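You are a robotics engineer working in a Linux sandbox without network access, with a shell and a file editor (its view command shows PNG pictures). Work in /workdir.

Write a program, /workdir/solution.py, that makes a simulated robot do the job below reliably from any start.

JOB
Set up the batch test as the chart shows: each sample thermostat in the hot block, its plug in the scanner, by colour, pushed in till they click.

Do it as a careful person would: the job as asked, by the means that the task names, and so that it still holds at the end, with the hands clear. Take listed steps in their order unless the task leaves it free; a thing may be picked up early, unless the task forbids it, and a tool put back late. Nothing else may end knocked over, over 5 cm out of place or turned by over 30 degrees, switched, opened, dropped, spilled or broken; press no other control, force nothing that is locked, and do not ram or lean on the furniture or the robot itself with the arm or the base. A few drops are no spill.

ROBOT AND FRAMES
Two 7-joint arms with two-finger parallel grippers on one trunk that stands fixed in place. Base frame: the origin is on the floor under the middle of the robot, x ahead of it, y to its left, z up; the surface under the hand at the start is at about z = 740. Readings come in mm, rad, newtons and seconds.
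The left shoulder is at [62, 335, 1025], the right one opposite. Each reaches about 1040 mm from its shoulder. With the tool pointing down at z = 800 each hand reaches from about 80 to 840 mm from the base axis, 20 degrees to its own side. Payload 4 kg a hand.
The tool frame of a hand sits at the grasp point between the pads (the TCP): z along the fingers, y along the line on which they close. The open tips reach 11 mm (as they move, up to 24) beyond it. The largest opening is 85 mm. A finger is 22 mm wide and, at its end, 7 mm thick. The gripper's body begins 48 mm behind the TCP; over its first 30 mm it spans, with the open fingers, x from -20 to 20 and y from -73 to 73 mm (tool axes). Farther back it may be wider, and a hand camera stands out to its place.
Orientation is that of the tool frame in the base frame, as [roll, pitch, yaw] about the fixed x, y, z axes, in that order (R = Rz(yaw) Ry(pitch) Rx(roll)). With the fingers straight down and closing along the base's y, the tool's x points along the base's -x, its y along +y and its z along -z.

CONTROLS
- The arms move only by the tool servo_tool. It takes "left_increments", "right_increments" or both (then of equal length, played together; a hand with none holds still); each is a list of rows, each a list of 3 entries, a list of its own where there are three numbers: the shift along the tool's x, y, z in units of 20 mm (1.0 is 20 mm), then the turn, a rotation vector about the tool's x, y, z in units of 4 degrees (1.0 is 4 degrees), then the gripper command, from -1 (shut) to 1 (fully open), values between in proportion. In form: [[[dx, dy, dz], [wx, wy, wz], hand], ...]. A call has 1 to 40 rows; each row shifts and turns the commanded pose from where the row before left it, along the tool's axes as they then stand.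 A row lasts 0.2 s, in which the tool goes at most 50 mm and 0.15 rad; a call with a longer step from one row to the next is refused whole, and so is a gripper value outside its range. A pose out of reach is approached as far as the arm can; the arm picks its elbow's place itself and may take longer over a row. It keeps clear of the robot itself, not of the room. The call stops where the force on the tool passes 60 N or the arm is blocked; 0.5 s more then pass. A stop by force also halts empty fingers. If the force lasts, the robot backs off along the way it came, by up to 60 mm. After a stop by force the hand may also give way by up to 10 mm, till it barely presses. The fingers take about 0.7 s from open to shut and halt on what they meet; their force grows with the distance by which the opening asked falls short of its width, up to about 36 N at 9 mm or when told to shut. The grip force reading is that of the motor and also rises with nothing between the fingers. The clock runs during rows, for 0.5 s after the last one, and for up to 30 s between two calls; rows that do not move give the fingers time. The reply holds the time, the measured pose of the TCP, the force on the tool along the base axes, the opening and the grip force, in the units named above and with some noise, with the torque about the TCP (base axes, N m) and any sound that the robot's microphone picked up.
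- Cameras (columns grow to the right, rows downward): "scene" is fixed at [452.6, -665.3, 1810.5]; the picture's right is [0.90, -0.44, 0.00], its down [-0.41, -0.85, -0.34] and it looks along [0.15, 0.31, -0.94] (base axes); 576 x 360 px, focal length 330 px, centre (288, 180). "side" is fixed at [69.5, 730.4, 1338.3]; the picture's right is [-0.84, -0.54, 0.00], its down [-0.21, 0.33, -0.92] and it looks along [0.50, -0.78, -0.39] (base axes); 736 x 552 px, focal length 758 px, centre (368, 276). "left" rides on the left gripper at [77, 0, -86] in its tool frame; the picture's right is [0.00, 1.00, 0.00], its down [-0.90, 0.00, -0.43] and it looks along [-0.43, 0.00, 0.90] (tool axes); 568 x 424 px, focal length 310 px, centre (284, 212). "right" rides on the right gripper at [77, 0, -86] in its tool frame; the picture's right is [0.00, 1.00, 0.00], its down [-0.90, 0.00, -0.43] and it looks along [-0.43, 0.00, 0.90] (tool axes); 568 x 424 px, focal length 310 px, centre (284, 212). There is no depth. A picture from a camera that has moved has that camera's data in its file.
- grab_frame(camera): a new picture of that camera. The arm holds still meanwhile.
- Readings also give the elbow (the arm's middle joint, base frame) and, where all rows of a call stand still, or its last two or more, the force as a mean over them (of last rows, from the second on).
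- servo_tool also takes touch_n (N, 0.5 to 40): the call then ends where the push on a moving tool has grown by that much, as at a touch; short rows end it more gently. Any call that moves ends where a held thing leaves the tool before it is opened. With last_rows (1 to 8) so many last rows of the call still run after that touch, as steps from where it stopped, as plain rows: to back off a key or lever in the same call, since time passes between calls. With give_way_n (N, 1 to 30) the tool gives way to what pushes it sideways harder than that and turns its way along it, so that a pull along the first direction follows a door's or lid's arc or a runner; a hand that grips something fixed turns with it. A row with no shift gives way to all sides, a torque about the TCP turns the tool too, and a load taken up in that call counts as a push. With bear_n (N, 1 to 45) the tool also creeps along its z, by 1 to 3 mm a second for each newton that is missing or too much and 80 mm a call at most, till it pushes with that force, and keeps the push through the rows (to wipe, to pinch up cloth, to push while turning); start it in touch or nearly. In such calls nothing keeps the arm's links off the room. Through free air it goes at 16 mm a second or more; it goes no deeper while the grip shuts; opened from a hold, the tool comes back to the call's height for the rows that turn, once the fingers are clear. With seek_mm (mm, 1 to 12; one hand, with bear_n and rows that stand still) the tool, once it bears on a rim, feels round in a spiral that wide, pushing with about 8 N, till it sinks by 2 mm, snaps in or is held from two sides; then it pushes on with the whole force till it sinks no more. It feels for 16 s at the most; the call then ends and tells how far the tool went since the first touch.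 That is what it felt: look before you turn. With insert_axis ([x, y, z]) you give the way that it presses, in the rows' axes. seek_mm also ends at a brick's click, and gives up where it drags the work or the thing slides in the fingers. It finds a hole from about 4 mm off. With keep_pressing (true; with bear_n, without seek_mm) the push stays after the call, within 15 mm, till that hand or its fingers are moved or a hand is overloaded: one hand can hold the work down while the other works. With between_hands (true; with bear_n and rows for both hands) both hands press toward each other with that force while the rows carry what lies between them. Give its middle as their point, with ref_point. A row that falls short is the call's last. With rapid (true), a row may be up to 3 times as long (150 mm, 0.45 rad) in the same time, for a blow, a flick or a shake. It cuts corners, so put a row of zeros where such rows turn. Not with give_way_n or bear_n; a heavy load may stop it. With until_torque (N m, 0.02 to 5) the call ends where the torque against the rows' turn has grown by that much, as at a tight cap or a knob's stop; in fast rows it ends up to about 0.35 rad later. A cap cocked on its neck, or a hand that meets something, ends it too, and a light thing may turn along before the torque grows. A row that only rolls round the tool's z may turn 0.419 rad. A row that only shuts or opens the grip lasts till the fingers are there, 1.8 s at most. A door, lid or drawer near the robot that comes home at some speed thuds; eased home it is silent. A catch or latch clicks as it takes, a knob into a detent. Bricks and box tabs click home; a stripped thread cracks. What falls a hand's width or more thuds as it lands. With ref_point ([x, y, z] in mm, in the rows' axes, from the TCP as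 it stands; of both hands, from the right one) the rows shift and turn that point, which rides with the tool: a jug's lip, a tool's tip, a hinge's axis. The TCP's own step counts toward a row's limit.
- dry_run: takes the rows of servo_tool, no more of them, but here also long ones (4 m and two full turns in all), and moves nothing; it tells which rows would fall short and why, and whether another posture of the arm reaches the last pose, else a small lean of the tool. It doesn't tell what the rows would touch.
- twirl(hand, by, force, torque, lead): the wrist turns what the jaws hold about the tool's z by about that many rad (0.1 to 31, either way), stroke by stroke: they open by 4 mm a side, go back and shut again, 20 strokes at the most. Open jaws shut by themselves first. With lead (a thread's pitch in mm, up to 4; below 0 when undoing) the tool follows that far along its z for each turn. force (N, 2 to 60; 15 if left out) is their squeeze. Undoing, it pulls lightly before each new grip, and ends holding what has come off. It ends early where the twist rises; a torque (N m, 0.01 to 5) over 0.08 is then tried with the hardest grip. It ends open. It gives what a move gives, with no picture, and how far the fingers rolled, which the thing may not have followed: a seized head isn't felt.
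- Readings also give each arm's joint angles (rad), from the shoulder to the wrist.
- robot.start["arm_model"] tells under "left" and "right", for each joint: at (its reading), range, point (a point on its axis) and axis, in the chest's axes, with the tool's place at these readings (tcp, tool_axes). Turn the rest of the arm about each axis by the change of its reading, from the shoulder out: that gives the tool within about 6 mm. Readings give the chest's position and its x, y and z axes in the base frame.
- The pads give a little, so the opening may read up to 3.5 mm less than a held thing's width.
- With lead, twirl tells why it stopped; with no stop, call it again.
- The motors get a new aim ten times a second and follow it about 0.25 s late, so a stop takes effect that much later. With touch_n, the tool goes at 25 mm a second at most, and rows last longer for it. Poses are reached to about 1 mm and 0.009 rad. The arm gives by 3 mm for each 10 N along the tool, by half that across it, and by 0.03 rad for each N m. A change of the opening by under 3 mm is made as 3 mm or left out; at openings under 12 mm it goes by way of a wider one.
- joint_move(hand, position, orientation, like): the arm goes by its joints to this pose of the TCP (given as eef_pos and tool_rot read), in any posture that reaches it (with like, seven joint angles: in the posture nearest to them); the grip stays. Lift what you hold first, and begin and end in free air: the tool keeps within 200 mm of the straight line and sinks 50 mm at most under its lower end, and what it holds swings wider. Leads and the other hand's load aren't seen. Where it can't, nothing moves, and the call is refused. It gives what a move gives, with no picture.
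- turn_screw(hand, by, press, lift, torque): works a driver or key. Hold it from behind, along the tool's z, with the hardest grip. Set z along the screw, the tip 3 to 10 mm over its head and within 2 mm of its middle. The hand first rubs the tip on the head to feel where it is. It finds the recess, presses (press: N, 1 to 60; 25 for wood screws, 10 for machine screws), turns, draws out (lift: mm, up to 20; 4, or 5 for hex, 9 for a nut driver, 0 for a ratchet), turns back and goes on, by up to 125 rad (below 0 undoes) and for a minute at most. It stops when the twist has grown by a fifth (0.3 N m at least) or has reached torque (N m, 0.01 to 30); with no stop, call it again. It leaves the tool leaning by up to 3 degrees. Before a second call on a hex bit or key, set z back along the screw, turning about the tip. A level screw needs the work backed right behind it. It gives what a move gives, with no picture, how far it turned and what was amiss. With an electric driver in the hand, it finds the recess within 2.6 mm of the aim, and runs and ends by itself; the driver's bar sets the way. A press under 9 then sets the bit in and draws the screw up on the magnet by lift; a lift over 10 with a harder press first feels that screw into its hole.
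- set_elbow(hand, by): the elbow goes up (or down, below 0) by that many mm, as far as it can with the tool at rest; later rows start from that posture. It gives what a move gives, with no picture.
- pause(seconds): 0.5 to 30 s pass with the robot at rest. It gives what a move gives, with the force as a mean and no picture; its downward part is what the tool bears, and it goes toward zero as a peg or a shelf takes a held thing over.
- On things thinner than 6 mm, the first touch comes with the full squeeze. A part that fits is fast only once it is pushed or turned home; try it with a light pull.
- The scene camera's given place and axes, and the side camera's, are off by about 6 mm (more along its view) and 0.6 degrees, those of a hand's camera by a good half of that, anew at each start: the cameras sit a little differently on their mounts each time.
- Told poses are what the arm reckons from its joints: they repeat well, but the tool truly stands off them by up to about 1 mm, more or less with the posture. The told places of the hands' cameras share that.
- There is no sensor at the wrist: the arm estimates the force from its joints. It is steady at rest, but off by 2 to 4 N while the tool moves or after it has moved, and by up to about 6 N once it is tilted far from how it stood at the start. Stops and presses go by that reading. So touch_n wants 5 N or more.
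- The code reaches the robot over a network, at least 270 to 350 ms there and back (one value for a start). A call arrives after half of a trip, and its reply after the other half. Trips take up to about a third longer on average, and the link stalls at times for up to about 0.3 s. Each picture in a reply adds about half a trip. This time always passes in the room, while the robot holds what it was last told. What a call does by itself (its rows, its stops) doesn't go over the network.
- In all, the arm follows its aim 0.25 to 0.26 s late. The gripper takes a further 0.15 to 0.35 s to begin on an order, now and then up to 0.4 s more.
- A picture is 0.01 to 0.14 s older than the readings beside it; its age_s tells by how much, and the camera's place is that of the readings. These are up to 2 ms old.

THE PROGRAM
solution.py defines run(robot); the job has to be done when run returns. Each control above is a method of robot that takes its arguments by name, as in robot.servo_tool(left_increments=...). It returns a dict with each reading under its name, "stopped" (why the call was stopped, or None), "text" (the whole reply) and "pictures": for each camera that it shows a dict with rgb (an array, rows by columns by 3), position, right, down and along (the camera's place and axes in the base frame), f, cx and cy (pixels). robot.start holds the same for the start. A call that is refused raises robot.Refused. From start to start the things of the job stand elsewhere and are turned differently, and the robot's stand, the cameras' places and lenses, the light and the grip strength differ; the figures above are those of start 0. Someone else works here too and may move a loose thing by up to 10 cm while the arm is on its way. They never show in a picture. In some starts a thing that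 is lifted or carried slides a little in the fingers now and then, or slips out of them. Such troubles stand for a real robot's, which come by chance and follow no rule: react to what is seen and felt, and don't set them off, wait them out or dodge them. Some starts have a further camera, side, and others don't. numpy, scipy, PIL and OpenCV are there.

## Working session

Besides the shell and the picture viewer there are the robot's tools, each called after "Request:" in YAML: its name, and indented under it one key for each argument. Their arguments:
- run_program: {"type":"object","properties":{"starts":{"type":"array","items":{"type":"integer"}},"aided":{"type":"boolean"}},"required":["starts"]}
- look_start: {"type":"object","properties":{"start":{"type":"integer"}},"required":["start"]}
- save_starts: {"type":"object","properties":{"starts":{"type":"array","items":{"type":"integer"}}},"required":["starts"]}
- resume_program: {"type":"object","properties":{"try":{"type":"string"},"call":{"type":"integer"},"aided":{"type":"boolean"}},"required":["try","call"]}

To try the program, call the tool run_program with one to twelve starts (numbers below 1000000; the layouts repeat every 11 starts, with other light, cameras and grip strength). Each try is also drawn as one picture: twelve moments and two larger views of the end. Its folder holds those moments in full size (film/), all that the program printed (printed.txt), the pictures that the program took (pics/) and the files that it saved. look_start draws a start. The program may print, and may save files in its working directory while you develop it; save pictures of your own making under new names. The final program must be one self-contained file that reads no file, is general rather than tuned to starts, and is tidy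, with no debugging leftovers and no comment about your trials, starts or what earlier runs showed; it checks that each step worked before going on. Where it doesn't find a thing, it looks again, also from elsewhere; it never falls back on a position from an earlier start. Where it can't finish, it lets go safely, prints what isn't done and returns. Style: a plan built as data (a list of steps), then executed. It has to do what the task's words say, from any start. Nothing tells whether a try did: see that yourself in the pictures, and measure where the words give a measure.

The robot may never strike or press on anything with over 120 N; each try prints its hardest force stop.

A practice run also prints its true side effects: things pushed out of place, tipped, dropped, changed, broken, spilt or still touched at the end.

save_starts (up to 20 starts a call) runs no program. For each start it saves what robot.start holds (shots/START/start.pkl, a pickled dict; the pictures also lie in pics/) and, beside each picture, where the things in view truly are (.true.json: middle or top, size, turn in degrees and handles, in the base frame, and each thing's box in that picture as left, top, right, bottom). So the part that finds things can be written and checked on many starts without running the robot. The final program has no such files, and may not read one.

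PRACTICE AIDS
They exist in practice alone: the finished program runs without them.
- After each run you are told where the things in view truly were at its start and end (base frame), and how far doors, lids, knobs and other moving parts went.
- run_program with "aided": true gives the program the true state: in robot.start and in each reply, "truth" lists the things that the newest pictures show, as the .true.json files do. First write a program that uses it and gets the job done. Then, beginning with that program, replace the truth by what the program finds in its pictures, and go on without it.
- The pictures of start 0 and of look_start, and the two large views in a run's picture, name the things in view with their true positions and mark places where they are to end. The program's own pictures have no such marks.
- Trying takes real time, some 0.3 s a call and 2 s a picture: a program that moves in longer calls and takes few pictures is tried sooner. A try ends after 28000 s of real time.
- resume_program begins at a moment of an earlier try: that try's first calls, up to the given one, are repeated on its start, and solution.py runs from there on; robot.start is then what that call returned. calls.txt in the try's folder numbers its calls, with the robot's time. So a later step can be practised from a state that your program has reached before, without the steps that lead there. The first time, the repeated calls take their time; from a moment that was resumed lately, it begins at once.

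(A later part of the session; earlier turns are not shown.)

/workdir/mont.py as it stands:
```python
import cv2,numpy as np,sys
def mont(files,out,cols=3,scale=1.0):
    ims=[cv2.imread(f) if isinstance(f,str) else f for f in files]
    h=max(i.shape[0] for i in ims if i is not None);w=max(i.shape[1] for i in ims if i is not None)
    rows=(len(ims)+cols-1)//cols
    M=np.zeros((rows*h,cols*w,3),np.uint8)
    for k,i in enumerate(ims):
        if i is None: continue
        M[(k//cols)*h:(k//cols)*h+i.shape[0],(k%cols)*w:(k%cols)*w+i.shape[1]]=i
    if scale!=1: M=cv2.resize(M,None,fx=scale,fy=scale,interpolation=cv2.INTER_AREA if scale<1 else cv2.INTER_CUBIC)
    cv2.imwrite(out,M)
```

```bash
cd /workdir && cat src/p0_head.py src/p3_arm.py; cat dev_tail.py; cat build.sh st.sh dl.sh lg.py; ls runs/021*
```

```text
"""Batch test set-up: six sample thermostats into the hot block, their plugs into the scanner.

The job is a list of steps (see make_plan) that run() works through.  Lengths are in mm,
angles in rad.  A frame is a 4 x 4 matrix.  Three kinds of frame are used:
  panel  origin on the bench under the middle of a box's front, x into the box, z up
  end    origin in the middle of the front of a thermostat's or plug's body, x along its nose
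  tool   the robot's own tool frame
A point of the "plan view" is the complex number x + iy in the hot block's panel frame.
"""
import functools
import itertools
from collections import namedtuple

import cv2
import numpy as np
from scipy import ndimage, sparse
from scipy.optimize import least_squares, minimize
from scipy.sparse.csgraph import dijkstra
from scipy.spatial.transform import Rotation

# ----------------------------------------------------------------------------- the equipment

COLOURS = ("red", "orange", "yellow", "green", "blue", "white")    # channels 1 to 6 of the chart
KINDS = ("thermostat", "plug")
NAMES = tuple(itertools.product(COLOURS, KINDS))                   # the twelve ends of the six leads
HANDS = ("left", "right")

Box = namedtuple("Box", "name pitch half_width depth")
BOXES = {"thermostat": Box("hot block", 42.0, 130.0, 112.0),
         "plug": Box("scanner", 38.0, 118.0, 110.0)}
BOX_HEIGHT = 90.0
BOX_SPACING = 280.0        # the scanner stands about this far to the right of the hot block
SOCKET_HEIGHT = 45.0
LABEL_HEIGHT = 71.5
BENCH_HEIGHT = 740.0
BENCH_FRONT = -230.0       # the bench's edges in the hot block's panel frame
BENCH_RIGHT = -680.0
LINK, LINKS = 14.0, 31     # a lead, from the front of one end's body to the other's, as a chain
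BOOT = 30.0                # the cord leaves an end this far, or two links, behind the front of its body

Shape = namedtuple("Shape", "length width height nose")
SHAPES = {"thermostat": Shape(22.0, 18.0, 10.0, 12.0), "plug": Shape(24.0, 13.0, 11.0, 10.0)}

# Chromaticity of each paint after dividing the picture by the bench's colour.
TINTS = {"red": (0.32, -0.165, -0.155), "orange": (0.28, -0.07, -0.21), "yellow": (0.2, 0.025, -0.225),
         "green": (-0.075, 0.1, -0.025), "blue": (-0.14, -0.08, 0.22), "grey": (0.02, -0.04, 0.02)}


def partner(name):
    """The other end of the same lead."""
    return name[0], KINDS[1 - KINDS.index(name[1])]


# ----------------------------------------------------------------------------- geometry

def rot(axis, angle):
    """Rotation matrix about the x (0), y (1) or z (2) axis."""
    c, s = np.cos(angle), np.sin(angle)
    i, j = (axis + 1) % 3, (axis + 2) % 3
    matrix = np.eye(3)
    matrix[i, i], matrix[i, j], matrix[j, i], matrix[j, j] = c, -s, s, c
    return matrix


def frame(position=(0, 0, 0), rotation=np.eye(3)):
    matrix = np.eye(4)
    matrix[:3, :3], matrix[:3, 3] = rotation, position
    return matrix


def level_frame(x, y, z, yaw):
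    return frame((x, y, z), rot(2, yaw))


def inverse(pose):
    return frame(-pose[:3, :3].T @ pose[:3, 3], pose[:3, :3].T)


def apply(pose, points):
    return np.asarray(points, float) @ pose[:3, :3].T + pose[:3, 3]


def shifted(pose, offset):
    """The pose moved by an offset along the base axes."""
    return frame(pose[:3, 3] + offset, pose[:3, :3])


def yaw_of(pose):
    return np.arctan2(pose[1, 0], pose[0, 0])


def wrap(angle):
    return (angle + np.pi) % (2 * np.pi) - np.pi


def turn_between(a, b):
    """Rotation vector from pose a to pose b, in a's axes."""
    return Rotation.from_matrix(a[:3, :3].T @ b[:3, :3]).as_rotvec()


def blend(a, b, share):
    turn = Rotation.from_rotvec(turn_between(a, b) * share).as_matrix()
    return frame(a[:3, 3] + (b[:3, 3] - a[:3, 3]) * share, a[:3, :3] @ turn)


def corners(xs, ys, zs):
    return np.array(list(itertools.product(xs, ys, zs)), float)


def hand_down(yaw, tilt):
    """Fingers down and swung by tilt toward yaw, with the camera on that side, above them."""
    return rot(2, yaw) @ rot(1, -tilt) @ np.diag([1.0, -1.0, -1.0])


def socket_frame(panel, kind, colour):
    """Where an end's frame lies once it is home."""
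    return panel @ frame((0, (2.5 - COLOURS.index(colour)) * BOXES[kind].pitch, SOCKET_HEIGHT))


# ----------------------------------------------------------------------------- the gripper's shape

CAMERA_MOUNT = np.array([77.0, 0.0, -86.0])
CAMERA_LOOK = np.array([-0.43, 0.0, 0.903])


def tip_reach(opening):
    """How far the finger tips stand beyond the TCP."""
    return np.sqrt(57.5 ** 2 - (opening / 2 - 5.7) ** 2) - 33.0


def finger_parts(opening):
    """Both fingers as convex parts; each is two rectangles (half width, y from, y to, z)."""
    gap, tip = opening / 2, tip_reach(opening)
    knuckle = 66.0 + (opening - 30.0) * 0.06
    parts = [((11, gap, gap + 7.5, tip), (11, gap, gap + 7.5, tip - 38)),
             ((8, gap + 6, gap + 12, tip - 2), (8, gap + 6, gap + 16, tip - 36)),
             ((13.5, gap + 1, gap + 20, tip - 37), (13.5, gap + 1, gap + 33, tip - 54)),
             ((19.5, gap + 1, gap + 15, tip - 42), (19.5, 6, 22, -78)),
             ((11, gap + 18, gap + 33, tip - 54), (11, knuckle - 16, knuckle, -72))]
    return [np.vstack([corners((-x, x), (side * y0, side * y1), (z,)) for x, y0, y1, z in part])
            for part in parts for side in (1, -1)]


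@functools.lru_cache(maxsize=None)
def hand_points(opening):
    """Points along the edges of the fingers, the gripper's body, the cameras and the wrist."""
    parts = finger_parts(opening) + [corners((-38, 38), (-38, 38), (-78, -150)),
                                     corners((40, 102), (-20, 20), (-68, -125)),
                                     corners((-48, 95), (-48, 48), (-135, -200)),
                                     corners((-48, 48), (-48, 48), (-200, -340))]
    a, b = np.triu_indices(8, 1)
    return np.vstack([part[a] + (part[b] - part[a]) * share for part in parts for share in np.linspace(0, 1, 5)])


# ----------------------------------------------------------------------------- the arms

SHOULDERS = {"left": np.array([60.0, 330.0, 1025.0]), "right": np.array([60.0, -330.0, 1025.0])}
UPPER_ARM, FOREARM, WRIST_TO_TCP = 420.8, 314.4, 309.5
JOINT_SIGNS = {"left": np.array([-1, 1, 1, 1, 1, 1, 1]), "right": np.array([1, 1, -1, 1, -1, 1, -1])}
JOINT_LIMITS = np.array([3.05, 2.2, 3.05, 2.53, 3.05, 2.04, 3.05])
FULL_OPENING = 85.0


def postures(hand, pose):
    """The postures that reach a pose with the elbow high and room to spare, as (strain, joint angles)."""
    reach = pose[:3, 3] - WRIST_TO_TCP * pose[:3, 2] - SHOULDERS[hand]
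    distance = np.linalg.norm(reach)
    if not 280 < distance < UPPER_ARM + FOREARM - 9 or np.hypot(*reach[:2]) < 180:
        return
    toward = reach / distance
    side = np.array([-toward[1], toward[0], 0]) / np.hypot(*toward[:2])
    along = (UPPER_ARM ** 2 - FOREARM ** 2 + distance ** 2) / (2 * distance)
    for swivel in (0, 0.3, -0.3, 0.6, -0.6, 0.9, -0.9):
        outward = np.cross(toward, side) * np.cos(swivel) + side * np.sin(swivel)
        upper = along * toward + np.sqrt(UPPER_ARM ** 2 - along ** 2) * outward
        turned, angles = np.eye(3), []
        for link in (upper / UPPER_ARM, (reach - upper) / FOREARM, pose[:3, 2]):
            x, y, z = turned.T @ link
            angles += [np.arctan2(y, x), np.arctan2(np.hypot(x, y), z)]
            turned = turned @ rot(2, angles[-2]) @ rot(1, angles[-1])
        angles = np.append(angles, np.arctan2(*(turned.T @ -pose[:3, 0])[1::-1]))
        for joints in (angles, wrap(angles * [1, 1, 1, 1, 1, -1, 1] + [0, 0, 0, 0, np.pi, 0, np.pi])):
            if np.all(np.abs(joints) < JOINT_LIMITS - 0.1):
                yield 2 * swivel ** 2 + joints[4] ** 2 + 0.3 * joints[6] ** 2, JOINT_SIGNS[hand] * joints


def between(poses, step, turn):
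    """The way from the first pose through the others, in steps no longer than given."""
    way = []
    for a, b in zip(poses, poses[1:]):
        count = max(np.linalg.norm(b[:3, 3] - a[:3, 3]) / step, np.linalg.norm(turn_between(a, b)) / turn, 1)
        way += [blend(a, b, share) for share in np.linspace(0, 1, int(np.ceil(count)) + 1)[1:]]
    return way


def in_reach(hand, poses):
    """Whether the hand reaches these poses and the way between them."""
    return (all(any(postures(hand, pose)) for pose in poses)
            and all(any(postures(hand, pose)) for pose in between(poses, 120, 0.6)))


class Trouble(Exception):
    """A step did not work out; the text tells what was seen or felt."""


class Arm:
    """One arm: its latest readings, the pose it was last told, and its moves."""

    def __init__(self, robot, hand):
        self.robot, self.hand = robot, hand
        self.grip, self.clicked = 1.0, False
        self.read(robot.start)
        self.aim = self.pose

    def read(self, reply):
        hand = self.hand
        if f"{hand}_eef_pos" in reply:
            self.pose = frame(reply[f"{hand}_eef_pos"], Rotation.from_euler("xyz", reply[f"{hand}_tool_rot"]).as_matrix())
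            self.force, self.opening = np.array(reply[f"{hand}_wrist_force"]), reply[f"{hand}_opening"]
        self.clicked |= any(word in str(reply.get("heard")) for word in ("snap", "click"))
        return reply

    def rows(self, way):
        return [[(a[:3, :3].T @ (b[:3, 3] - a[:3, 3]) / 20).tolist(), (np.degrees(turn_between(a, b)) / 4).tolist(), self.grip]
                for a, b in zip([self.aim] + way, way)]

    def move(self, *poses, step=45.0, turn=0.14, loaded=False, **options):
        """Go through the poses.  Returns why the arm stopped short, or None."""
        way = between([self.aim, *poses], step, turn)
        for first in range(0, len(way), 40):
            part = way[first:first + 40]
            reply = self.read(self.robot.servo_tool(**{f"{self.hand}_increments": self.rows(part)}, **options))
            if reply["stopped"]:
                self.aim = self.pose
                return reply["stopped"]
            self.aim = part[-1]
        if not loaded:
            miss = np.linalg.norm(self.pose[:3, 3] - self.aim[:3, 3]) + 100 * np.linalg.norm(turn_between(self.pose, self.aim))
            self.aim = blend(self.aim, self.pose, 1.0 if miss > 6 else 0.3)
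            if miss > 20:
                return "the hand fell short"
        return None

    def can_follow(self, poses):
        """Ask the robot whether the hand could go through these poses."""
        reply = self.robot.dry_run(**{f"{self.hand}_increments": self.rows(between([self.aim, *poses], 400, 1.0))})
        return "every row is in reach" in reply["text"]

    def swing_to(self, pose):
        """Go to a pose by the joints, into the posture with the elbow high."""
        _, like = min(postures(self.hand, pose), key=lambda entry: entry[0], default=(0, np.zeros(7)))
        try:
            reply = self.read(self.robot.joint_move(
                hand=self.hand, position=pose[:3, 3].tolist(), like=like.tolist(),
                orientation=Rotation.from_matrix(pose[:3, :3]).as_euler("xyz").tolist()))
        except self.robot.Refused as refusal:
            raise Trouble(f"the {self.hand} arm cannot get there: {refusal}") from refusal
        self.aim = self.pose
        if reply["stopped"]:
            raise Trouble(f"the {self.hand} arm {reply['stopped']}")

    def seek(self, direction):
        """Bear along a direction, feeling round for a hole, and push on once it is found."""
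        self.read(self.robot.servo_tool(**{f"{self.hand}_increments": self.rows([self.aim] * 3)}, bear_n=25, seek_mm=5,
                                        insert_axis=(self.aim[:3, :3].T @ direction).tolist()))
        self.aim = self.pose

    def ask_opening(self, opening):
        """Set the opening for the moves to come."""
        self.grip = float(np.clip(2 * opening / FULL_OPENING - 1, -1, 1))

    def set_opening(self, opening):
        self.ask_opening(opening)
        self.move(self.aim, loaded=True)

    def picture(self):
        reply = self.read(self.robot.grab_frame(camera=self.hand))
        return Picture(reply["pictures"][self.hand], self.pose, self.opening)




# ============================================================================= development only
import pickle as _pickle, sys as _sys, traceback as _traceback
_plain_run = run


class _Logged:
    def __init__(self, robot):
        self._robot, self.start, self.Refused, self.n, self.pics, self.log = robot, robot.start, robot.Refused, 0, 0, []

    def __getattr__(self, name):
        def call(**k):
            reply = getattr(self._robot, name)(**k)
            self.n += 1
            names, f = [], _sys._getframe(1)
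            while f and f.f_code.co_name != "run":
                names.append(f.f_code.co_name); f = f.f_back
            self.log.append((self.n, name, names[::-1], k, {a: b for a, b in reply.items() if a not in ("pictures", "text")}))
            hand = k.get("hand") or k.get("camera") or ("left" if "left_increments" in k else "right")
            if name == "dry_run":
                if "every row" not in reply["text"]:
                    print("   .%d dry_run" % self.n, names[1], reply["text"][:260])
            elif name == "grab_frame":
                self.pics += 1
                pic = dict(reply["pictures"][k["camera"]]); pic["state"] = self.log[-1][4]; pic["names"] = names; pic["hand"] = hand
                job = _JOB[0]
                if job.bench is not None:
                    pic["job"] = dict(panels=job.bench.panels, mounts=job.mounts, plugged=set(job.bench.plugged), ends={a: tuple(b) for a, b in job.bench.ends.items()})
                pic["rgb"] = cv2.imencode(".png", np.asarray(pic["rgb"]))[1]
                _pickle.dump(pic, open("p%03d.pkl" % self.n, "wb"))
                print("   .%d picture" % self.n, hand, "/".join(names[::-1][:4]), reply.get("time"))
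            elif reply.get("stopped") or reply.get("heard") or name == "joint_move" or "pick_up" in names[:3] and "set_opening" in names:
                print("   .%d" % self.n, name, hand, "/".join(names[::-1]), reply.get("time"), reply.get(hand + "_eef_pos"), reply.get(hand + "_opening"),
                      reply.get(hand + "_joint angles") if name == "joint_move" else reply.get(hand + "_wrist_force"), str(reply.get("stopped"))[:150], reply.get("heard"))
            return reply
        return call


_JOB = []
_plain_init = Job.__init__


def _init(self, robot):
    _JOB[:] = [self]
    _plain_init(self, robot)


Job.__init__ = _init


def run(robot):
    np.set_printoptions(suppress=True, linewidth=200)
    logged = _Logged(robot)
    out, _sys.stdout = _sys.stdout, open("dev.txt", "w", buffering=1)
    try:
        _plain_run(logged)
    except Exception:
        print("CRASH", _traceback.format_exc())
    finally:
        _sys.stdout.close()
        _sys.stdout = out
        _pickle.dump(logged.log, open("log.pkl", "wb"))
        text = open("dev.txt").read()
        lines = [line[:110] for line in text.split("\n") if line and line[0] not in " ."]
        print("\n".join(lines[-8:]), text[text.find("CRASH"):][-500:] if "CRASH" in text else "")
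#!/bin/sh
cd /workdir && cat src/p*.py > lib.py
if [ "$1" = final ]; then grep -v '# dev$' lib.py > solution.py; else cat lib.py dev_tail.py $1 > solution.py; fi
#!/bin/sh
# moves that were not plain, and troubles
for r in "$@"; do echo "== $r"; ./dl.sh $r 150 | grep -v "^ depths\|^ marks\|^ order\|^ pins {[^{]*} 0$\|pick_up\|in hand\|relaid None\|twelve\|opening \(27\|32\) cost [0-3]\.[0-9] route 0" | sed 's/ plan / /; s/right/R/; s/left/L/; s/heading/hd/; s/take_home/home/; s/opening/op/; s/ z [0-9]*$//; s/ home \(.*route [0-9.]*\).*/ home \1/' | uniq -c | sed 's/^ *1 //'; done
#!/bin/sh
# compact log
grep -v '^   push\| picture \|^ order Step(action=.plug_in\|snap$\|dry_run fly\|joint_move\|^ calibration' runs/$1/dev.txt | sed "s/('\([a-z]\)[a-z]*', '\([tp]\)[a-z]*')/\1\2/g; s/Step(action=//; s/arguments=//; s/; the commanded pose is now the measured one//; s/  */ /g" | cut -c1-${2:-170}
"""lg.py RUN from to : calls with readings in panel coordinates"""
from view import *
run=sys.argv[1]; L=log(run); a,b=int(sys.argv[2]),int(sys.argv[3])
n=max(k for k in numbers(run) if k<=max(b,numbers(run)[12])); B=bench_of(load(run,n))
for e in L[a-1:b]:
    n,name,names,k,r=e
    if name in('dry_run','grab_frame'): print(n,name,'/'.join(names[-3:])); continue
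    h=k.get('hand') or ('left' if 'left_increments' in k else 'right')
    P=frame(r[h+'_eef_pos'],Rotation.from_euler('xyz',r[h+'_tool_rot']).as_matrix()); o=r[h+'_opening']
    tip=apply(P,corners((-11,11),(-o/2,o/2),(tip_reach(o),)))
    print(n,h[0],'/'.join(names[-3:]),np.round(B.point(P),1),'z %.1f low %.1f'%(P[2,3],tip[:,2].min()-740),'hd %.0f tilt %.0f'%(np.degrees(B.heading(P)),np.degrees(np.arccos(-P[2,2]))),'op',o,np.round(B.panels['plug'][:3,:3].T@r[h+'_wrist_force'],1),str(r['stopped'])[:60] if r['stopped'] else '',r.get('heard') or '')
runs/021_start33:
calls.txt
dev.txt
film
film.png
log.pkl
p003.pkl
p004.pkl
p007.pkl
p010.pkl
p013.pkl
p016.pkl
p019.pkl
p022.pkl
p025.pkl
p028.pkl
p031.pkl
p036.pkl
p039.pkl
p042.pkl
p045.pkl
p048.pkl
p061.pkl
p064.pkl
p073.pkl
p086.pkl
p089.pkl
p102.pkl
p105.pkl
p114.pkl
p131.pkl
p134.pkl
p137.pkl
p146.pkl
p160.pkl
p163.pkl
p166.pkl
p175.pkl
p189.pkl
p192.pkl
p201.pkl
p216.pkl
p219.pkl
p222.pkl
p231.pkl
p245.pkl
p248.pkl
p251.pkl
p261.pkl
p276.pkl
p279.pkl
p282.pkl
p285.pkl
p288.pkl
p301.pkl
p304.pkl
p313.pkl
p327.pkl
p330.pkl
p333.pkl
p342.pkl
p358.pkl
p361.pkl
p364.pkl
p373.pkl
p386.pkl
p389.pkl
p402.pkl
p405.pkl
p408.pkl
p417.pkl
p432.pkl
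p435.pkl
p444.pkl
p459.pkl
p462.pkl
p465.pkl
p468.pkl
p471.pkl
pics
printed.txt
solution.py

runs/021_start34:
calls.txt
dev.txt
film
film.png
log.pkl
p003.pkl
p004.pkl
p007.pkl
p010.pkl
p013.pkl
p016.pkl
p019.pkl
p022.pkl
p025.pkl
p028.pkl
p031.pkl
p034.pkl
p037.pkl
p042.pkl
p045.pkl
p048.pkl
p051.pkl
p054.pkl
p057.pkl
p060.pkl
p063.pkl
p076.pkl
p079.pkl
p088.pkl
p105.pkl
p108.pkl
p134.pkl
p139.pkl
p142.pkl
p151.pkl
p166.pkl
p169.pkl
p174.pkl
p183.pkl
p198.pkl
p201.pkl
p210.pkl
p224.pkl
p229.pkl
p238.pkl
p253.pkl
p256.pkl
p259.pkl
p262.pkl
p265.pkl
p274.pkl
p293.pkl
p296.pkl
p299.pkl
p302.pkl
p311.pkl
p326.pkl
p329.pkl
p332.pkl
p337.pkl
p342.pkl
p345.pkl
p348.pkl
p351.pkl
p354.pkl
p357.pkl
p360.pkl
p365.pkl
p368.pkl
p371.pkl
p385.pkl
p388.pkl
p393.pkl
p396.pkl
p399.pkl
p402.pkl
p405.pkl
p408.pkl
p413.pkl
p416.pkl
p419.pkl
p424.pkl
p427.pkl
p432.pkl
p435.pkl
p444.pkl
p458.pkl
p461.pkl
p464.pkl
p467.pkl
p476.pkl
p492.pkl
p495.pkl
p504.pkl
p519.pkl
p522.pkl
p531.pkl
p546.pkl
p549.pkl
p552.pkl
p555.pkl
p558.pkl
p561.pkl
p564.pkl
p567.pkl
p570.pkl
p573.pkl
p578.pkl
p581.pkl
p584.pkl
p589.pkl
p592.pkl
p595.pkl
p598.pkl
p601.pkl
p604.pkl
p609.pkl
p612.pkl
p615.pkl
p620.pkl
p623.pkl
p626.pkl
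p629.pkl
p632.pkl
p635.pkl
p640.pkl
p643.pkl
p646.pkl
p651.pkl
p654.pkl
p657.pkl
p660.pkl
p663.pkl
p666.pkl
p669.pkl
p672.pkl
p677.pkl
p680.pkl
p683.pkl
p688.pkl
p691.pkl
p694.pkl
p697.pkl
p700.pkl
p703.pkl
p708.pkl
p711.pkl
p714.pkl
p719.pkl
p722.pkl
p725.pkl
p728.pkl
p731.pkl
p734.pkl
p739.pkl
p742.pkl
pics
printed.txt
solution.py

runs/021_start35:
calls.txt
dev.txt
film
film.png
log.pkl
p003.pkl
p004.pkl
p007.pkl
p010.pkl
p013.pkl
p016.pkl
p019.pkl
p022.pkl
p025.pkl
p028.pkl
p031.pkl
p034.pkl
p037.pkl
p040.pkl
p049.pkl
p063.pkl
p066.pkl
p075.pkl
p088.pkl
p091.pkl
p109.pkl
p112.pkl
p115.pkl
p124.pkl
p137.pkl
p140.pkl
p143.pkl
p146.pkl
p155.pkl
p186.pkl
p189.pkl
p212.pkl
p215.pkl
p220.pkl
p229.pkl
p243.pkl
p246.pkl
p249.pkl
p252.pkl
p261.pkl
p278.pkl
p281.pkl
p284.pkl
p293.pkl
p307.pkl
p310.pkl
p319.pkl
p335.pkl
p338.pkl
p341.pkl
p354.pkl
p357.pkl
p366.pkl
p380.pkl
p383.pkl
p386.pkl
p395.pkl
p412.pkl
p415.pkl
p418.pkl
p427.pkl
p442.pkl
p445.pkl
p454.pkl
p468.pkl
p471.pkl
p480.pkl
p495.pkl
p498.pkl
p501.pkl
p504.pkl
p507.pkl
pics
printed.txt
solution.py

runs/021_start36:
calls.txt
dev.txt
film
film.png
log.pkl
p003.pkl
p004.pkl
p007.pkl
p010.pkl
p013.pkl
p016.pkl
p019.pkl
p022.pkl
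p025.pkl
p028.pkl
p031.pkl
p034.pkl
p037.pkl
p040.pkl
p043.pkl
p046.pkl
p055.pkl
p070.pkl
p073.pkl
p076.pkl
p085.pkl
p099.pkl
p102.pkl
p105.pkl
p108.pkl
p121.pkl
p124.pkl
p133.pkl
p147.pkl
p150.pkl
p153.pkl
p158.pkl
p167.pkl
p184.pkl
p187.pkl
p196.pkl
p211.pkl
p214.pkl
p227.pkl
p230.pkl
p239.pkl
p253.pkl
p256.pkl
p265.pkl
p279.pkl
p282.pkl
p285.pkl
p295.pkl
p311.pkl
p314.pkl
p317.pkl
p338.pkl
p341.pkl
p344.pkl
p365.pkl
p368.pkl
p371.pkl
p374.pkl
p383.pkl
p401.pkl
p404.pkl
p427.pkl
p430.pkl
p447.pkl
p450.pkl
p459.pkl
p476.pkl
p479.pkl
p488.pkl
p503.pkl
p506.pkl
p509.pkl
p522.pkl
p525.pkl
p534.pkl
p550.pkl
p553.pkl
p556.pkl
p559.pkl
p562.pkl
p565.pkl
pics
printed.txt
solution.py

runs/021_start37:
calls.txt
dev.txt
film
film.png
log.pkl
p003.pkl
p004.pkl
p007.pkl
p010.pkl
p013.pkl
p016.pkl
p019.pkl
p022.pkl
p025.pkl
p028.pkl
p031.pkl
p034.pkl
p037.pkl
p042.pkl
p045.pkl
p048.pkl
p051.pkl
p054.pkl
p057.pkl
p060.pkl
p063.pkl
p066.pkl
p071.pkl
p080.pkl
p095.pkl
p098.pkl
p101.pkl
p104.pkl
p107.pkl
p117.pkl
p132.pkl
p135.pkl
p138.pkl
p141.pkl
p144.pkl
p157.pkl
p160.pkl
p169.pkl
p183.pkl
p186.pkl
p189.pkl
p196.pkl
p205.pkl
p219.pkl
p222.pkl
p236.pkl
p239.pkl
p254.pkl
p257.pkl
p260.pkl
p263.pkl
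p272.pkl
p287.pkl
p290.pkl
p293.pkl
p302.pkl
p315.pkl
p318.pkl
p328.pkl
p343.pkl
p346.pkl
p349.pkl
p354.pkl
p363.pkl
p376.pkl
p381.pkl
p390.pkl
p403.pkl
p406.pkl
p409.pkl
p412.pkl
p421.pkl
p436.pkl
p439.pkl
p453.pkl
p456.pkl
p465.pkl
p480.pkl
p483.pkl
p492.pkl
p508.pkl
p511.pkl
p514.pkl
p517.pkl
p520.pkl
pics
printed.txt
solution.py

runs/021_start38:
calls.txt
dev.txt
film
film.png
log.pkl
p003.pkl
p004.pkl
p007.pkl
p010.pkl
p013.pkl
p016.pkl
p019.pkl
p022.pkl
p025.pkl
p028.pkl
p031.pkl
p034.pkl
p037.pkl
p042.pkl
p045.pkl
p054.pkl
p068.pkl
p071.pkl
p074.pkl
p083.pkl
p100.pkl
p103.pkl
p106.pkl
p109.pkl
p115.pkl
p118.pkl
p121.pkl
p130.pkl
p145.pkl
p148.pkl
p153.pkl
p156.pkl
p159.pkl
p168.pkl
p184.pkl
p187.pkl
p190.pkl
p193.pkl
p202.pkl
p216.pkl
p219.pkl
p222.pkl
p225.pkl
p234.pkl
p248.pkl
p251.pkl
p254.pkl
p270.pkl
p273.pkl
p276.pkl
p285.pkl
p300.pkl
p303.pkl
p306.pkl
p315.pkl
p329.pkl
p332.pkl
p341.pkl
p357.pkl
p360.pkl
p363.pkl
p377.pkl
p380.pkl
p390.pkl
p406.pkl
p409.pkl
p418.pkl
p433.pkl
p436.pkl
p439.pkl
p449.pkl
p463.pkl
p466.pkl
p469.pkl
p472.pkl
p475.pkl
pics
printed.txt
solution.py

runs/021_start39:
calls.txt
dev.txt
film
film.png
log.pkl
p003.pkl
p004.pkl
p007.pkl
p010.pkl
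p013.pkl
p016.pkl
p019.pkl
p022.pkl
p025.pkl
p028.pkl
p031.pkl
p034.pkl
p037.pkl
p042.pkl
p045.pkl
p048.pkl
p051.pkl
p054.pkl
p057.pkl
p060.pkl
p065.pkl
p074.pkl
p087.pkl
p092.pkl
p101.pkl
p118.pkl
p121.pkl
p124.pkl
p127.pkl
p136.pkl
p151.pkl
p154.pkl
p164.pkl
p180.pkl
p185.pkl
p188.pkl
p193.pkl
p202.pkl
p219.pkl
p222.pkl
p225.pkl
p228.pkl
p237.pkl
p251.pkl
p254.pkl
p257.pkl
p266.pkl
p281.pkl
p284.pkl
p293.pkl
p307.pkl
p312.pkl
p315.pkl
p324.pkl
p337.pkl
p340.pkl
p349.pkl
p363.pkl
p366.pkl
p375.pkl
p389.pkl
p392.pkl
p395.pkl
p405.pkl
p419.pkl
p422.pkl
p425.pkl
p428.pkl
p431.pkl
pics
printed.txt
solution.py

runs/021_start40:
calls.txt
dev.txt
film
film.png
log.pkl
p003.pkl
p004.pkl
p007.pkl
p010.pkl
p013.pkl
p016.pkl
p019.pkl
p022.pkl
p025.pkl
p028.pkl
p031.pkl
p034.pkl
p037.pkl
p042.pkl
p045.pkl
p048.pkl
p051.pkl
p054.pkl
p057.pkl
p060.pkl
p065.pkl
p074.pkl
p089.pkl
p094.pkl
p103.pkl
p119.pkl
p122.pkl
p125.pkl
p134.pkl
p149.pkl
p152.pkl
p161.pkl
p175.pkl
p180.pkl
p183.pkl
p186.pkl
p189.pkl
p192.pkl
p195.pkl
p204.pkl
p219.pkl
p222.pkl
p225.pkl
p228.pkl
p237.pkl
p252.pkl
p255.pkl
p258.pkl
p261.pkl
p266.pkl
p280.pkl
p283.pkl
p297.pkl
p300.pkl
p314.pkl
p317.pkl
p320.pkl
p329.pkl
p343.pkl
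p348.pkl
p357.pkl
p372.pkl
p375.pkl
p385.pkl
p401.pkl
p404.pkl
p413.pkl
p429.pkl
p432.pkl
p441.pkl
p456.pkl
p459.pkl
p462.pkl
p465.pkl
p474.pkl
p489.pkl
p492.pkl
p495.pkl
pics
printed.txt
solution.py

runs/021_start41:
calls.txt
dev.txt
film
film.png
log.pkl
p003.pkl
p004.pkl
p007.pkl
p012.pkl
p015.pkl
p018.pkl
p021.pkl
p024.pkl
p027.pkl
p030.pkl
p033.pkl
p036.pkl
p041.pkl
p044.pkl
p047.pkl
p050.pkl
p053.pkl
p062.pkl
p078.pkl
p081.pkl
p084.pkl
p087.pkl
p096.pkl
p112.pkl
p115.pkl
p118.pkl
p121.pkl
p124.pkl
p133.pkl
p148.pkl
p151.pkl
p154.pkl
p157.pkl
p160.pkl
p173.pkl
p176.pkl
p185.pkl
p201.pkl
p204.pkl
p213.pkl
p229.pkl
p232.pkl
p246.pkl
p249.pkl
p262.pkl
p265.pkl
p274.pkl
p289.pkl
p292.pkl
p305.pkl
p308.pkl
p318.pkl
p335.pkl
p338.pkl
p347.pkl
p362.pkl
p365.pkl
p374.pkl
p390.pkl
p393.pkl
p402.pkl
p417.pkl
p420.pkl
p439.pkl
p442.pkl
p453.pkl
p456.pkl
p465.pkl
p482.pkl
p485.pkl
p507.pkl
p510.pkl
p513.pkl
p523.pkl
p538.pkl
p541.pkl
p544.pkl
p547.pkl
p550.pkl
pics
printed.txt
solution.py

runs/021_start42:
calls.txt
dev.txt
film
film.png
log.pkl
p003.pkl
p004.pkl
p007.pkl
p010.pkl
p013.pkl
p016.pkl
p019.pkl
p022.pkl
p025.pkl
p028.pkl
p031.pkl
p034.pkl
p037.pkl
p042.pkl
p045.pkl
p048.pkl
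p051.pkl
p054.pkl
p057.pkl
p060.pkl
p063.pkl
p068.pkl
p077.pkl
p092.pkl
p095.pkl
p105.pkl
p120.pkl
p123.pkl
p132.pkl
p147.pkl
p150.pkl
p155.pkl
p164.pkl
p179.pkl
p182.pkl
p185.pkl
p194.pkl
p210.pkl
p213.pkl
p216.pkl
p225.pkl
p239.pkl
p244.pkl
p247.pkl
p260.pkl
p263.pkl
p266.pkl
p275.pkl
p289.pkl
p292.pkl
p295.pkl
p304.pkl
p318.pkl
p321.pkl
p330.pkl
p346.pkl
p349.pkl
p352.pkl
p361.pkl
p376.pkl
p381.pkl
p384.pkl
p393.pkl
p406.pkl
p409.pkl
p412.pkl
p421.pkl
p436.pkl
p439.pkl
p442.pkl
p445.pkl
p448.pkl
pics
printed.txt
solution.py

runs/021_start43:
calls.txt
dev.txt
film
film.png
log.pkl
p003.pkl
p004.pkl
p007.pkl
p010.pkl
p013.pkl
p016.pkl
p019.pkl
p022.pkl
p025.pkl
p028.pkl
p031.pkl
p034.pkl
p037.pkl
p042.pkl
p045.pkl
p048.pkl
p051.pkl
p054.pkl
p057.pkl
p060.pkl
p065.pkl
p070.pkl
p073.pkl
p082.pkl
p096.pkl
p099.pkl
p104.pkl
p113.pkl
p128.pkl
p131.pkl
p134.pkl
p143.pkl
p158.pkl
p161.pkl
p164.pkl
p167.pkl
p176.pkl
p191.pkl
p194.pkl
p203.pkl
p217.pkl
p220.pkl
p233.pkl
p236.pkl
p245.pkl
p260.pkl
p265.pkl
p274.pkl
p288.pkl
p291.pkl
p300.pkl
p314.pkl
p317.pkl
p326.pkl
p340.pkl
p343.pkl
p346.pkl
p355.pkl
p369.pkl
p374.pkl
p383.pkl
p398.pkl
p401.pkl
p410.pkl
p424.pkl
p427.pkl
p430.pkl
p433.pkl
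p436.pkl
pics
printed.txt
solution.py
```

```bash
cd /workdir && cat view.py; sed -n 255,262p src/p4_bench.py; ./dl.sh 021_start34 170 | grep -v "^ marks\|^ depths" | head -90
```

```text
"""view.py RUN n n n ... [--raw] [--crop] : montage of logged pictures with detections"""
from lib import *
import pickle,sys,glob
from mont import mont
np.set_printoptions(precision=1,suppress=True,linewidth=170)
def load(run,n):
    p=pickle.load(open(glob.glob(f'runs/{run}/p{n:03d}.pkl')[0],'rb')); p['rgb']=cv2.imdecode(p['rgb'],1); return p
def log(run): return pickle.load(open(glob.glob(f'runs/{run}/log.pkl')[0],'rb'))
def picture(run,n,L=None):
    p=load(run,n); h=p['hand']; L=L or log(run)
    if h not in HANDS: return Picture(p),p
    st=[e[4] for e in L[:n] if h+'_eef_pos' in e[4]][-1]
    pic=Picture(p,frame(st[h+'_eef_pos'],Rotation.from_euler('xyz',st[h+'_tool_rot']).as_matrix()),st[h+'_opening'])
    if 'job' in p: pic.correct(p['job']['mounts'][h])
    return pic,p
def numbers(run): return sorted(int(f.split('/')[-1][1:-4]) for f in glob.glob(f'runs/{run}/p[0-9]*.pkl'))
def draw(pic,ends,sc=None):
    im=pic.rgb[...,::-1].astype(np.uint8).copy()
    for e in ends:
        s=SHAPES[e.name[1]]
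        q=pic.project(apply(e.pose,[(-s.length,-s.width/2,s.height/2),(0,-s.width/2,s.height/2),(s.nose,0,0),(0,s.width/2,s.height/2),(-s.length,s.width/2,s.height/2)]))
        cv2.polylines(im,[(q*16).astype(np.int32)],True,(255,0,255),1,cv2.LINE_AA,4)
        cv2.putText(im,'%s%s %.2f'%(e.name[0][0],e.name[1][0],e.score),tuple((q[2]+[6,6]).astype(int)),0,.4,(0,255,255))
    return im
def bench_of(p):
    b=Planner(p['job']['panels']['thermostat']); b.panels=p['job']['panels']; b.plugged=set(p['job']['plugged']); return b
PAINT=np.array([(40,40,230),(30,130,250),(40,220,240),(60,200,40),(230,110,40),(255,255,255),(40,40,40),(95,110,95)],np.uint8)
def plan(b,scale=0.75,chains=(),text='',ways=()):
    """plan view: x up, y left"""
    im=PAINT[b.cells].transpose(1,0,2)[::-1,::-1].copy()
    k=2; im=cv2.resize(im,None,fx=k,fy=k,interpolation=cv2.INTER_NEAREST)
    def px(z):
        z=np.asarray(z); o=(PLAN_VIEW[-1,-1]-z)/CELL; return (np.stack([o.imag+.5,o.real+.5],-1)*k*16).astype(np.int32)
    def line(z,c,closed=False,t=1): cv2.polylines(im,[px(z)],closed,tuple(int(v) for v in c),t,cv2.LINE_AA,4)
    for kind in KINDS:
        bx=BOXES[kind]; o=b.point(b.panels[kind]); line(o+np.array([-1j*bx.half_width,1j*bx.half_width,bx.depth+1j*bx.half_width,bx.depth-1j*bx.half_width]),(0,0,0),True,2)
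    for name in NAMES:
        pose=b.pose_of(name)
        if pose is None: continue
        s=SHAPES[name[1]]; z=b.point(pose)+np.exp(1j*b.heading(pose))*np.array([-s.length-.5j*s.width,-.5j*s.width,s.nose,.5j*s.width,-s.length+.5j*s.width])
        cv2.fillPoly(im,[px(z)],tuple(int(v) for v in PAINT[COLOURS.index(name[0])]),cv2.LINE_AA,4); line(z,(0,0,0) if name[1]=='plug' else (200,200,200),True,2)
    for c,ch in chains:
        for q in px(ch): cv2.circle(im,tuple(int(v) for v in q),3*16,tuple(int(v) for v in PAINT[COLOURS.index(c)]),1,cv2.LINE_AA,4)
    for w in ways: line(w,(255,0,255),False,1)
    im=cv2.resize(im,None,fx=scale/2*1,fy=scale/2*1,interpolation=cv2.INTER_AREA)
    cv2.putText(im,text,(5,14),0,.45,(255,255,255)); return im
if __name__=='__main__':
    run=sys.argv[1]; out=[]; L=log(run)
    for n in [int(a) for a in sys.argv[2:] if a.isdigit()]:
        pic,p=picture(run,n,L)
        if '--raw' in sys.argv: im=pic.rgb[...,::-1].astype(np.uint8).copy()
        else:
            b=bench_of(p); b.note(pic); im=draw(pic,b.ends.values())
        if '--crop' in sys.argv: im=cv2.resize(im[130:342,142:426],None,fx=2,fy=2,interpolation=cv2.INTER_CUBIC)
        cv2.putText(im,'%d %s'%(n,p['names'][1]),(5,15),0,.5,(255,255,255)); out.append(im)
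    mont(out,'v/a.png',3 if len(out)!=4 else 2)
    def shifting_grips(self, end):
        """Ways to take an end only to move it: across from either side, or from its nose to its back."""
        shape, options = SHAPES[end.name[1]], []
        for (x, swing), tilt, gap in itertools.product(((0, 0), (-shape.length, np.pi)), (12, 25, 35, 45, 55), (7, 4)):
            tool = fingers_at(end.pose @ level_frame(x, 0, 0, swing), -3, 0.8 - shape.height / 2, np.radians(tilt), shape.width)
            options.append(Grip(tilt / 25 + (7 - gap) / 2, tool, shape.width + 2 * gap, shape.width, end.pose))
        length = shape.nose + shape.length
        for side, (tilt, front) in itertools.product((1, -1), ((12, 9), (12, 4), (25, 8), (35, 9), (0, 17))):
 order 'find_boxes', (), failures=0) []
 order 'survey', (), failures=0) []
 order 'connect', ('orange',), failures=0) [('r', 2.51), ('o', -7.29), ('y', 0.21), ('g', 0.24), ('b', -7.03), ('w', 1.92)]
 pins {ot: set(), op: set()} 0
 ot plan left shift (-43+94j) heading 0 tilt 12 opening 50 cost 0.5 route 1.91 [-147.+36.j] z 26
 .64 dry_run line_up left hand would fall short: row 3, 4 (row 3: joint 7 at its end (1 is at the shoulder); short by 55.0 mm and 0.297 rad; another posture of the arm re
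 .71 servo_tool left plug_in/perform/shift/relay/move 129.7 [633.1, 116.6, 785.6] 0.0 [1.0, -0.1, 1.0] stopped in row 8 (left hand): the held thing left the tool None
 relaid stopped in row 8 (left hand): the held thing left the tool 0.0 [ 1. -0.1 1. ]
plug_in orange thermostat: moving it to a better place: stopped in row 8 (left hand): the held thing left the tool
 ot plan left take_home (-70+80j) heading 93 tilt 20 opening 32 cost 1.5 route 0.03 [-70.+63.j -50.+63.j] z 62
 in hand 0.75 0.48 18.0 [-0.1 1.2 1.1]
 order 'connect', ('orange',), failures=0) []
 pins {op: set()} 0
 op plan right shift (-30-369j) heading 3 tilt 12 opening 50 cost 0.5 route 1.36 [-78.-342.j] z 26
 op plan right take_home (-30-338j) heading -58 tilt 35 opening 36 cost 8.5 route 0.28 [-43.-340.j -70.-340.j -70.-223.j] z 62
 in hand -0.25 0.5 13.2 [ 0.3 -0.8 -0.1]
 order 'connect', ('blue',), failures=0) [('r', 1.39), ('y', 0.0), ('g', 0.0), ('b', -8.0), ('w', 0.0)]
 pins {bt: set(), bp: set()} 0
 bt plan right take_home (-99+100j) heading 81 tilt 20 opening 32 cost 0.0 route 0.00 [-105.+85.j -120.+43.j -120.-63.j] z 62
 in hand 0.25 0.4 18.0 [ 0.1 -3. -1.1]
 order 'connect', ('blue',), failures=0) []
 pins {bp: set()} 0
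 bp plan right take_home (-170-358j) heading -102 tilt 20 opening 27 cost 0.0 route 0.00 [-70.-337.j -50.-337.j] z 62
 in hand -0.25 0.45 13.2 [ 0.8 0.3 -1.2]
 order 'connect', ('yellow',), failures=0) [('r', 0.07), ('y', 0.0), ('g', 0.0), ('w', 0.0)]
 pins {yt: set(), yp: set()} 0
 yt plan left take_home (-47+306j) heading -4 tilt 20 opening 32 cost 0.0 route 0.00 [ -65.+281.j -120.+206.j -120. +21.j] z 62
 in hand -0.5 0.45 18.0 [ 0.1 -0.8 1.5]
 order 'connect', ('yellow',), failures=0) []
 pins {yp: set()} 0
 yp plan left take_home (-51+262j) heading -8 tilt 35 opening 27 cost 3.0 route 0.00 [ -68.+216.j -120. +79.j -120.-261.j] z 62
 yp plan left take_home (-55+264j) heading 41 tilt 35 opening 27 cost 3.0 route 0.00 [ -71.+218.j -120. +80.j -120.-261.j] z 62
 in hand 0.5 0.52 12.8 [ 0.5 -0.4 0.3]
 order 'connect', ('red',), failures=0) [('r', -6.4), ('g', 0.0), ('w', 0.0)]
 pins {rt: set(), rp: set()} 0
 rp plan right take_home (-85+144j) heading 28 tilt 20 opening 27 cost 1.5 route 0.03 [ -94.+115.j -120. +29.j -120.-185.j] z 62
 rp plan right take_home (-90+147j) heading 50 tilt 30 opening 36 cost 8.2 route 0.03 [ -95.+115.j -120. +29.j -120.-185.j] z 62
 in hand 2.25 0.45 13.2 [-0.6 -0.6 -2.5]
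 order 'connect', ('red',), failures=0) []
 pins {rt: set()} 0
 rt plan right take_home (-91+170j) heading 55 tilt 25 opening 32 cost 1.0 route 0.00 [-70.+105.j -50.+105.j] z 62
 rt plan left draw (-168-168j) heading -20 tilt 10 opening 24 cost 0.6 route 1.33 [-140.-268.j] z 18
 .380 servo_tool left plug_in/perform/draw/relay/move 668.4 [592.6, -203.8, 779.7] 2.0 [3.2, 2.0, 2.0] stopped in row 13 (left hand): the force on the tool changed by as 
 relaid stopped in row 13 (left hand): the force on the tool changed by as much as was asked; the commanded pose now lies on the row's line, as far along as the tool got 
plug_in red thermostat: moving it to a better place: stopped in row 13 (left hand): the force on the tool changed by as much as was asked; the commanded pose now lies on 
plug_in red thermostat: it is nowhere to be seen
 rt plan right draw (-123-192j) heading -159 tilt 10 opening 24 cost 7.0 route 3.35 [-175.-42.j] z 18
plug_in red thermostat: it is nowhere to be seen
 order 'connect', ('green',), failures=0) [('g', 0.0), ('w', 0.0)]
 pins {gt: set(), gp: set()} 0
 gp plan right take_home (30-561j) heading 38 tilt 20 opening 27 cost 0.0 route 0.00 [ -8.-566.j -120.-581.j -120.-299.j] z 130
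 in hand 0.25 0.4 12.8 [-0.7 -1.1 0.1]
 order 'connect', ('green',), failures=0) []
 pins {gt: set()} 0
 gt plan right take_home (-2-529j) heading -15 tilt 20 opening 32 cost 1.5 route 0.00 [ -31.-534.j -120.-549.j -120. -21.j] z 62
 in hand -0.5 0.31 18.0 [-0.4 -0.1 -0.1]
 order 'connect', ('white',), failures=0) []
 pins {wt: set(), wp: set()} 0
 wp plan right take_home (58-511j) heading 20 tilt 20 opening 27 cost 0.0 route 0.00 [ 26.-516.j -70.-531.j -70.-375.j] z 130
 in hand 0.25 -0.0 12.8 [0. 0. 0.]
 order 'connect', ('white',), failures=0) []
 pins {wt: set()} 0
 wt plan right take_home (42-471j) heading 21 tilt 20 opening 32 cost 0.0 route 0.00 [ 2.-476.j -120.-491.j -120.-105.j] z 130
 in hand -0.25 0.04 18.0 [-1.7 -0.2 0.2]
 order 'inspect', (), failures=0) []
plug_in red thermostat: it is nowhere to be seen
plug_in red thermostat: it is nowhere to be seen
plug_in red thermostat: it is nowhere to be seen
 order 'inspect', (), failures=0) []
plug_in red thermostat: it is nowhere to be seen
plug_in red thermostat: it is nowhere to be seen
plug_in red thermostat: it is nowhere to be seen
 order 'stand_clear', (), failures=0) []
Not done: red thermostat
```

```bash
cd /workdir && grep -n "picture" runs/021_start34/dev.txt | sed -n 38,64p; python view.py 021_start34 296 299 302 326 329 332 337 342 345
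```

```text
123:   .210 picture right plug_in/perform/take_home/carry None
132:   .224 picture right plug_in/depth/depths/picture_of None
139:   .229 picture left plug_in/line_up/confirm/picture_from None
140:   .238 picture left plug_in/perform/take_home/carry None
150:   .253 picture left plug_in/depth/depths/picture_of None
154:   .256 picture left connect/examine/look_at/picture_of None
155:   .259 picture left connect/examine/look_at/picture_of None
159:   .262 picture left plug_in/line_up/confirm/picture_from None
161:   .265 picture left plug_in/line_up/confirm/picture_from None
162:   .274 picture left plug_in/perform/take_home/carry None
174:   .293 picture right plug_in/depth/depths/picture_of None
178:   .296 picture right connect/examine/look_at/picture_of None
182:   .299 picture right plug_in/line_up/confirm/picture_from None
184:   .302 picture right plug_in/line_up/confirm/picture_from None
185:   .311 picture right plug_in/perform/take_home/carry None
195:   .326 picture right plug_in/depth/depths/picture_of None
199:   .329 picture right connect/examine/look_at/picture_of None
203:   .332 picture right plug_in/line_up/confirm/picture_from None
204:   .337 picture left plug_in/line_up/confirm/look_at None
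205:   .342 picture right plug_in/line_up/confirm/search None
206:   .345 picture right plug_in/line_up/confirm/search None
207:   .348 picture right plug_in/line_up/confirm/search None
208:   .351 picture right plug_in/line_up/confirm/search None
209:   .354 picture right plug_in/line_up/confirm/search None
210:   .357 picture right plug_in/line_up/confirm/search None
211:   .360 picture right plug_in/line_up/confirm/search None
212:   .365 picture left plug_in/line_up/confirm/search None
```

View /workdir/v/a.png

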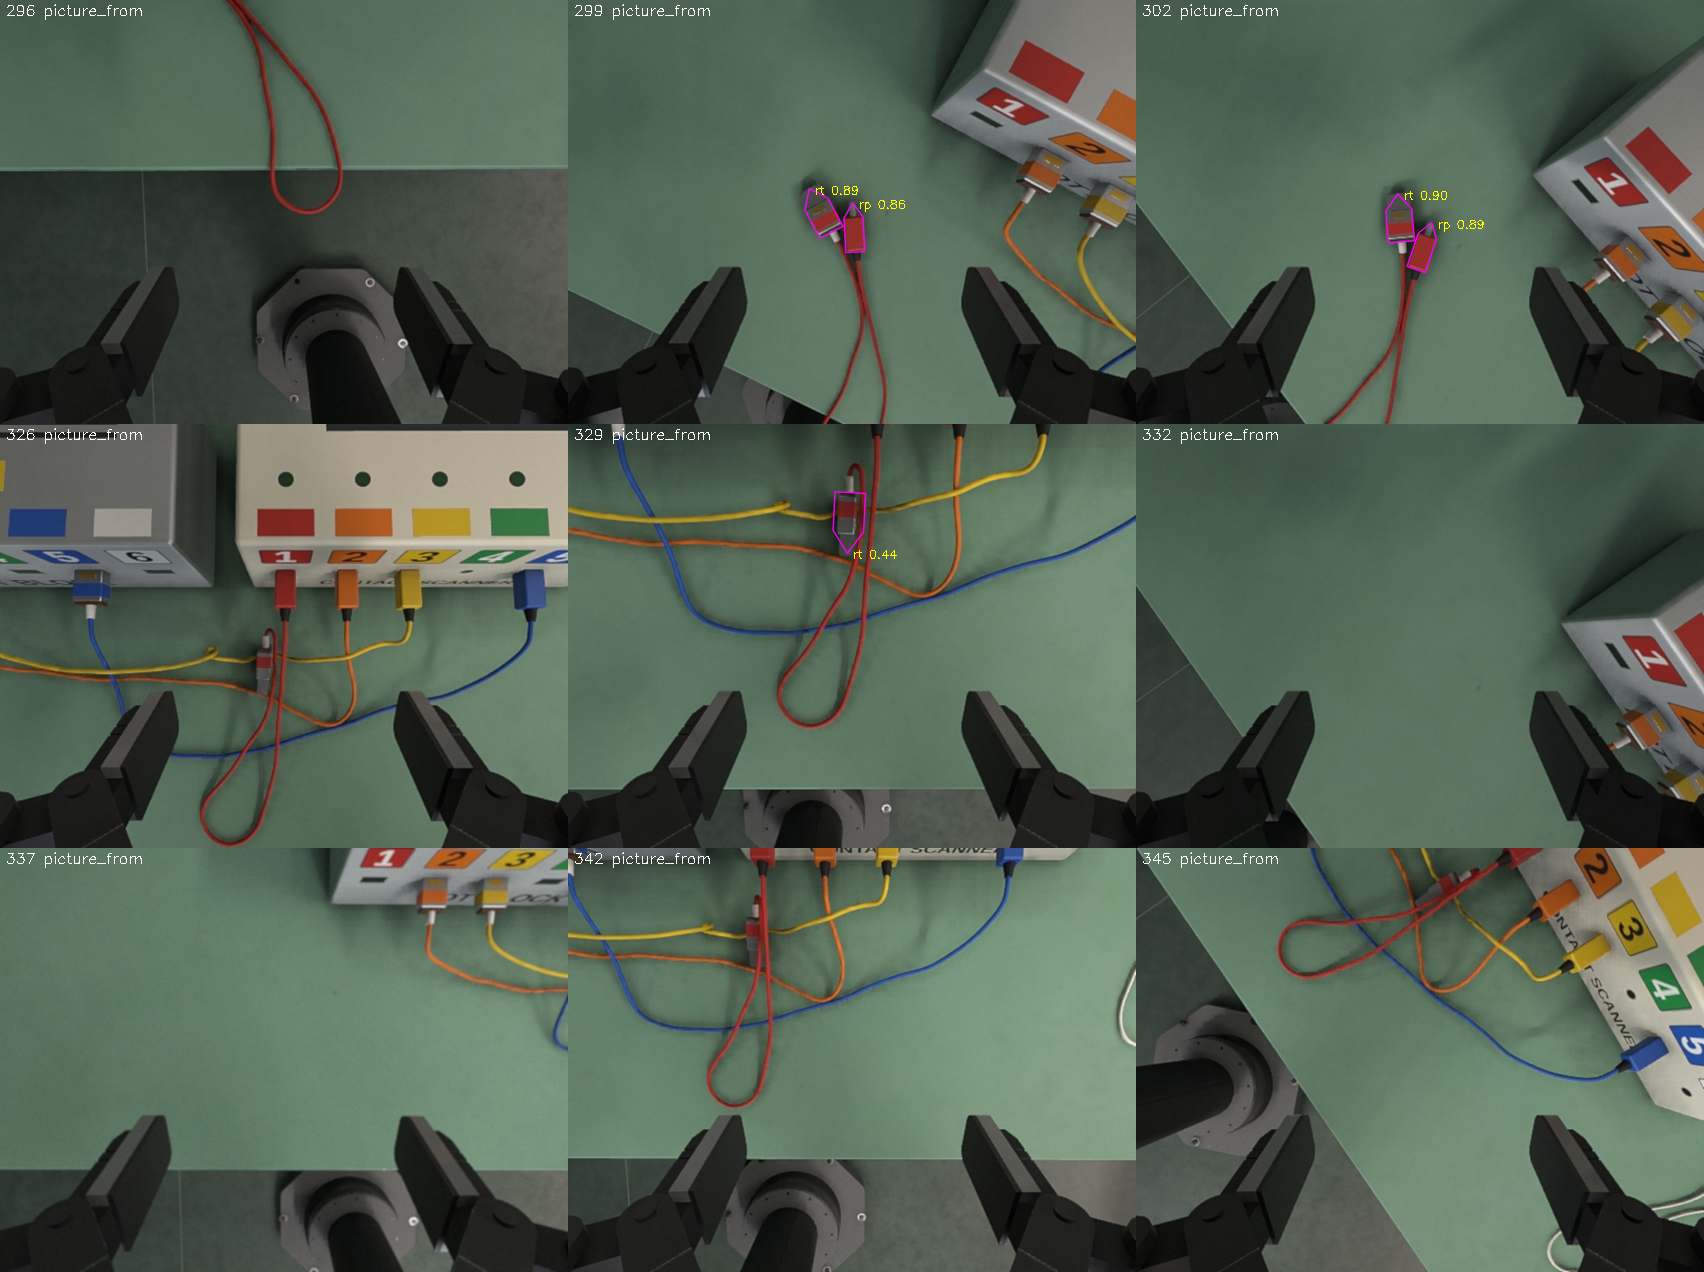

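```bash
cd /workdir && python view.py 021_start34 368 371 385 388 393 396 413 416 419 --raw
```

```text
(no output)
```

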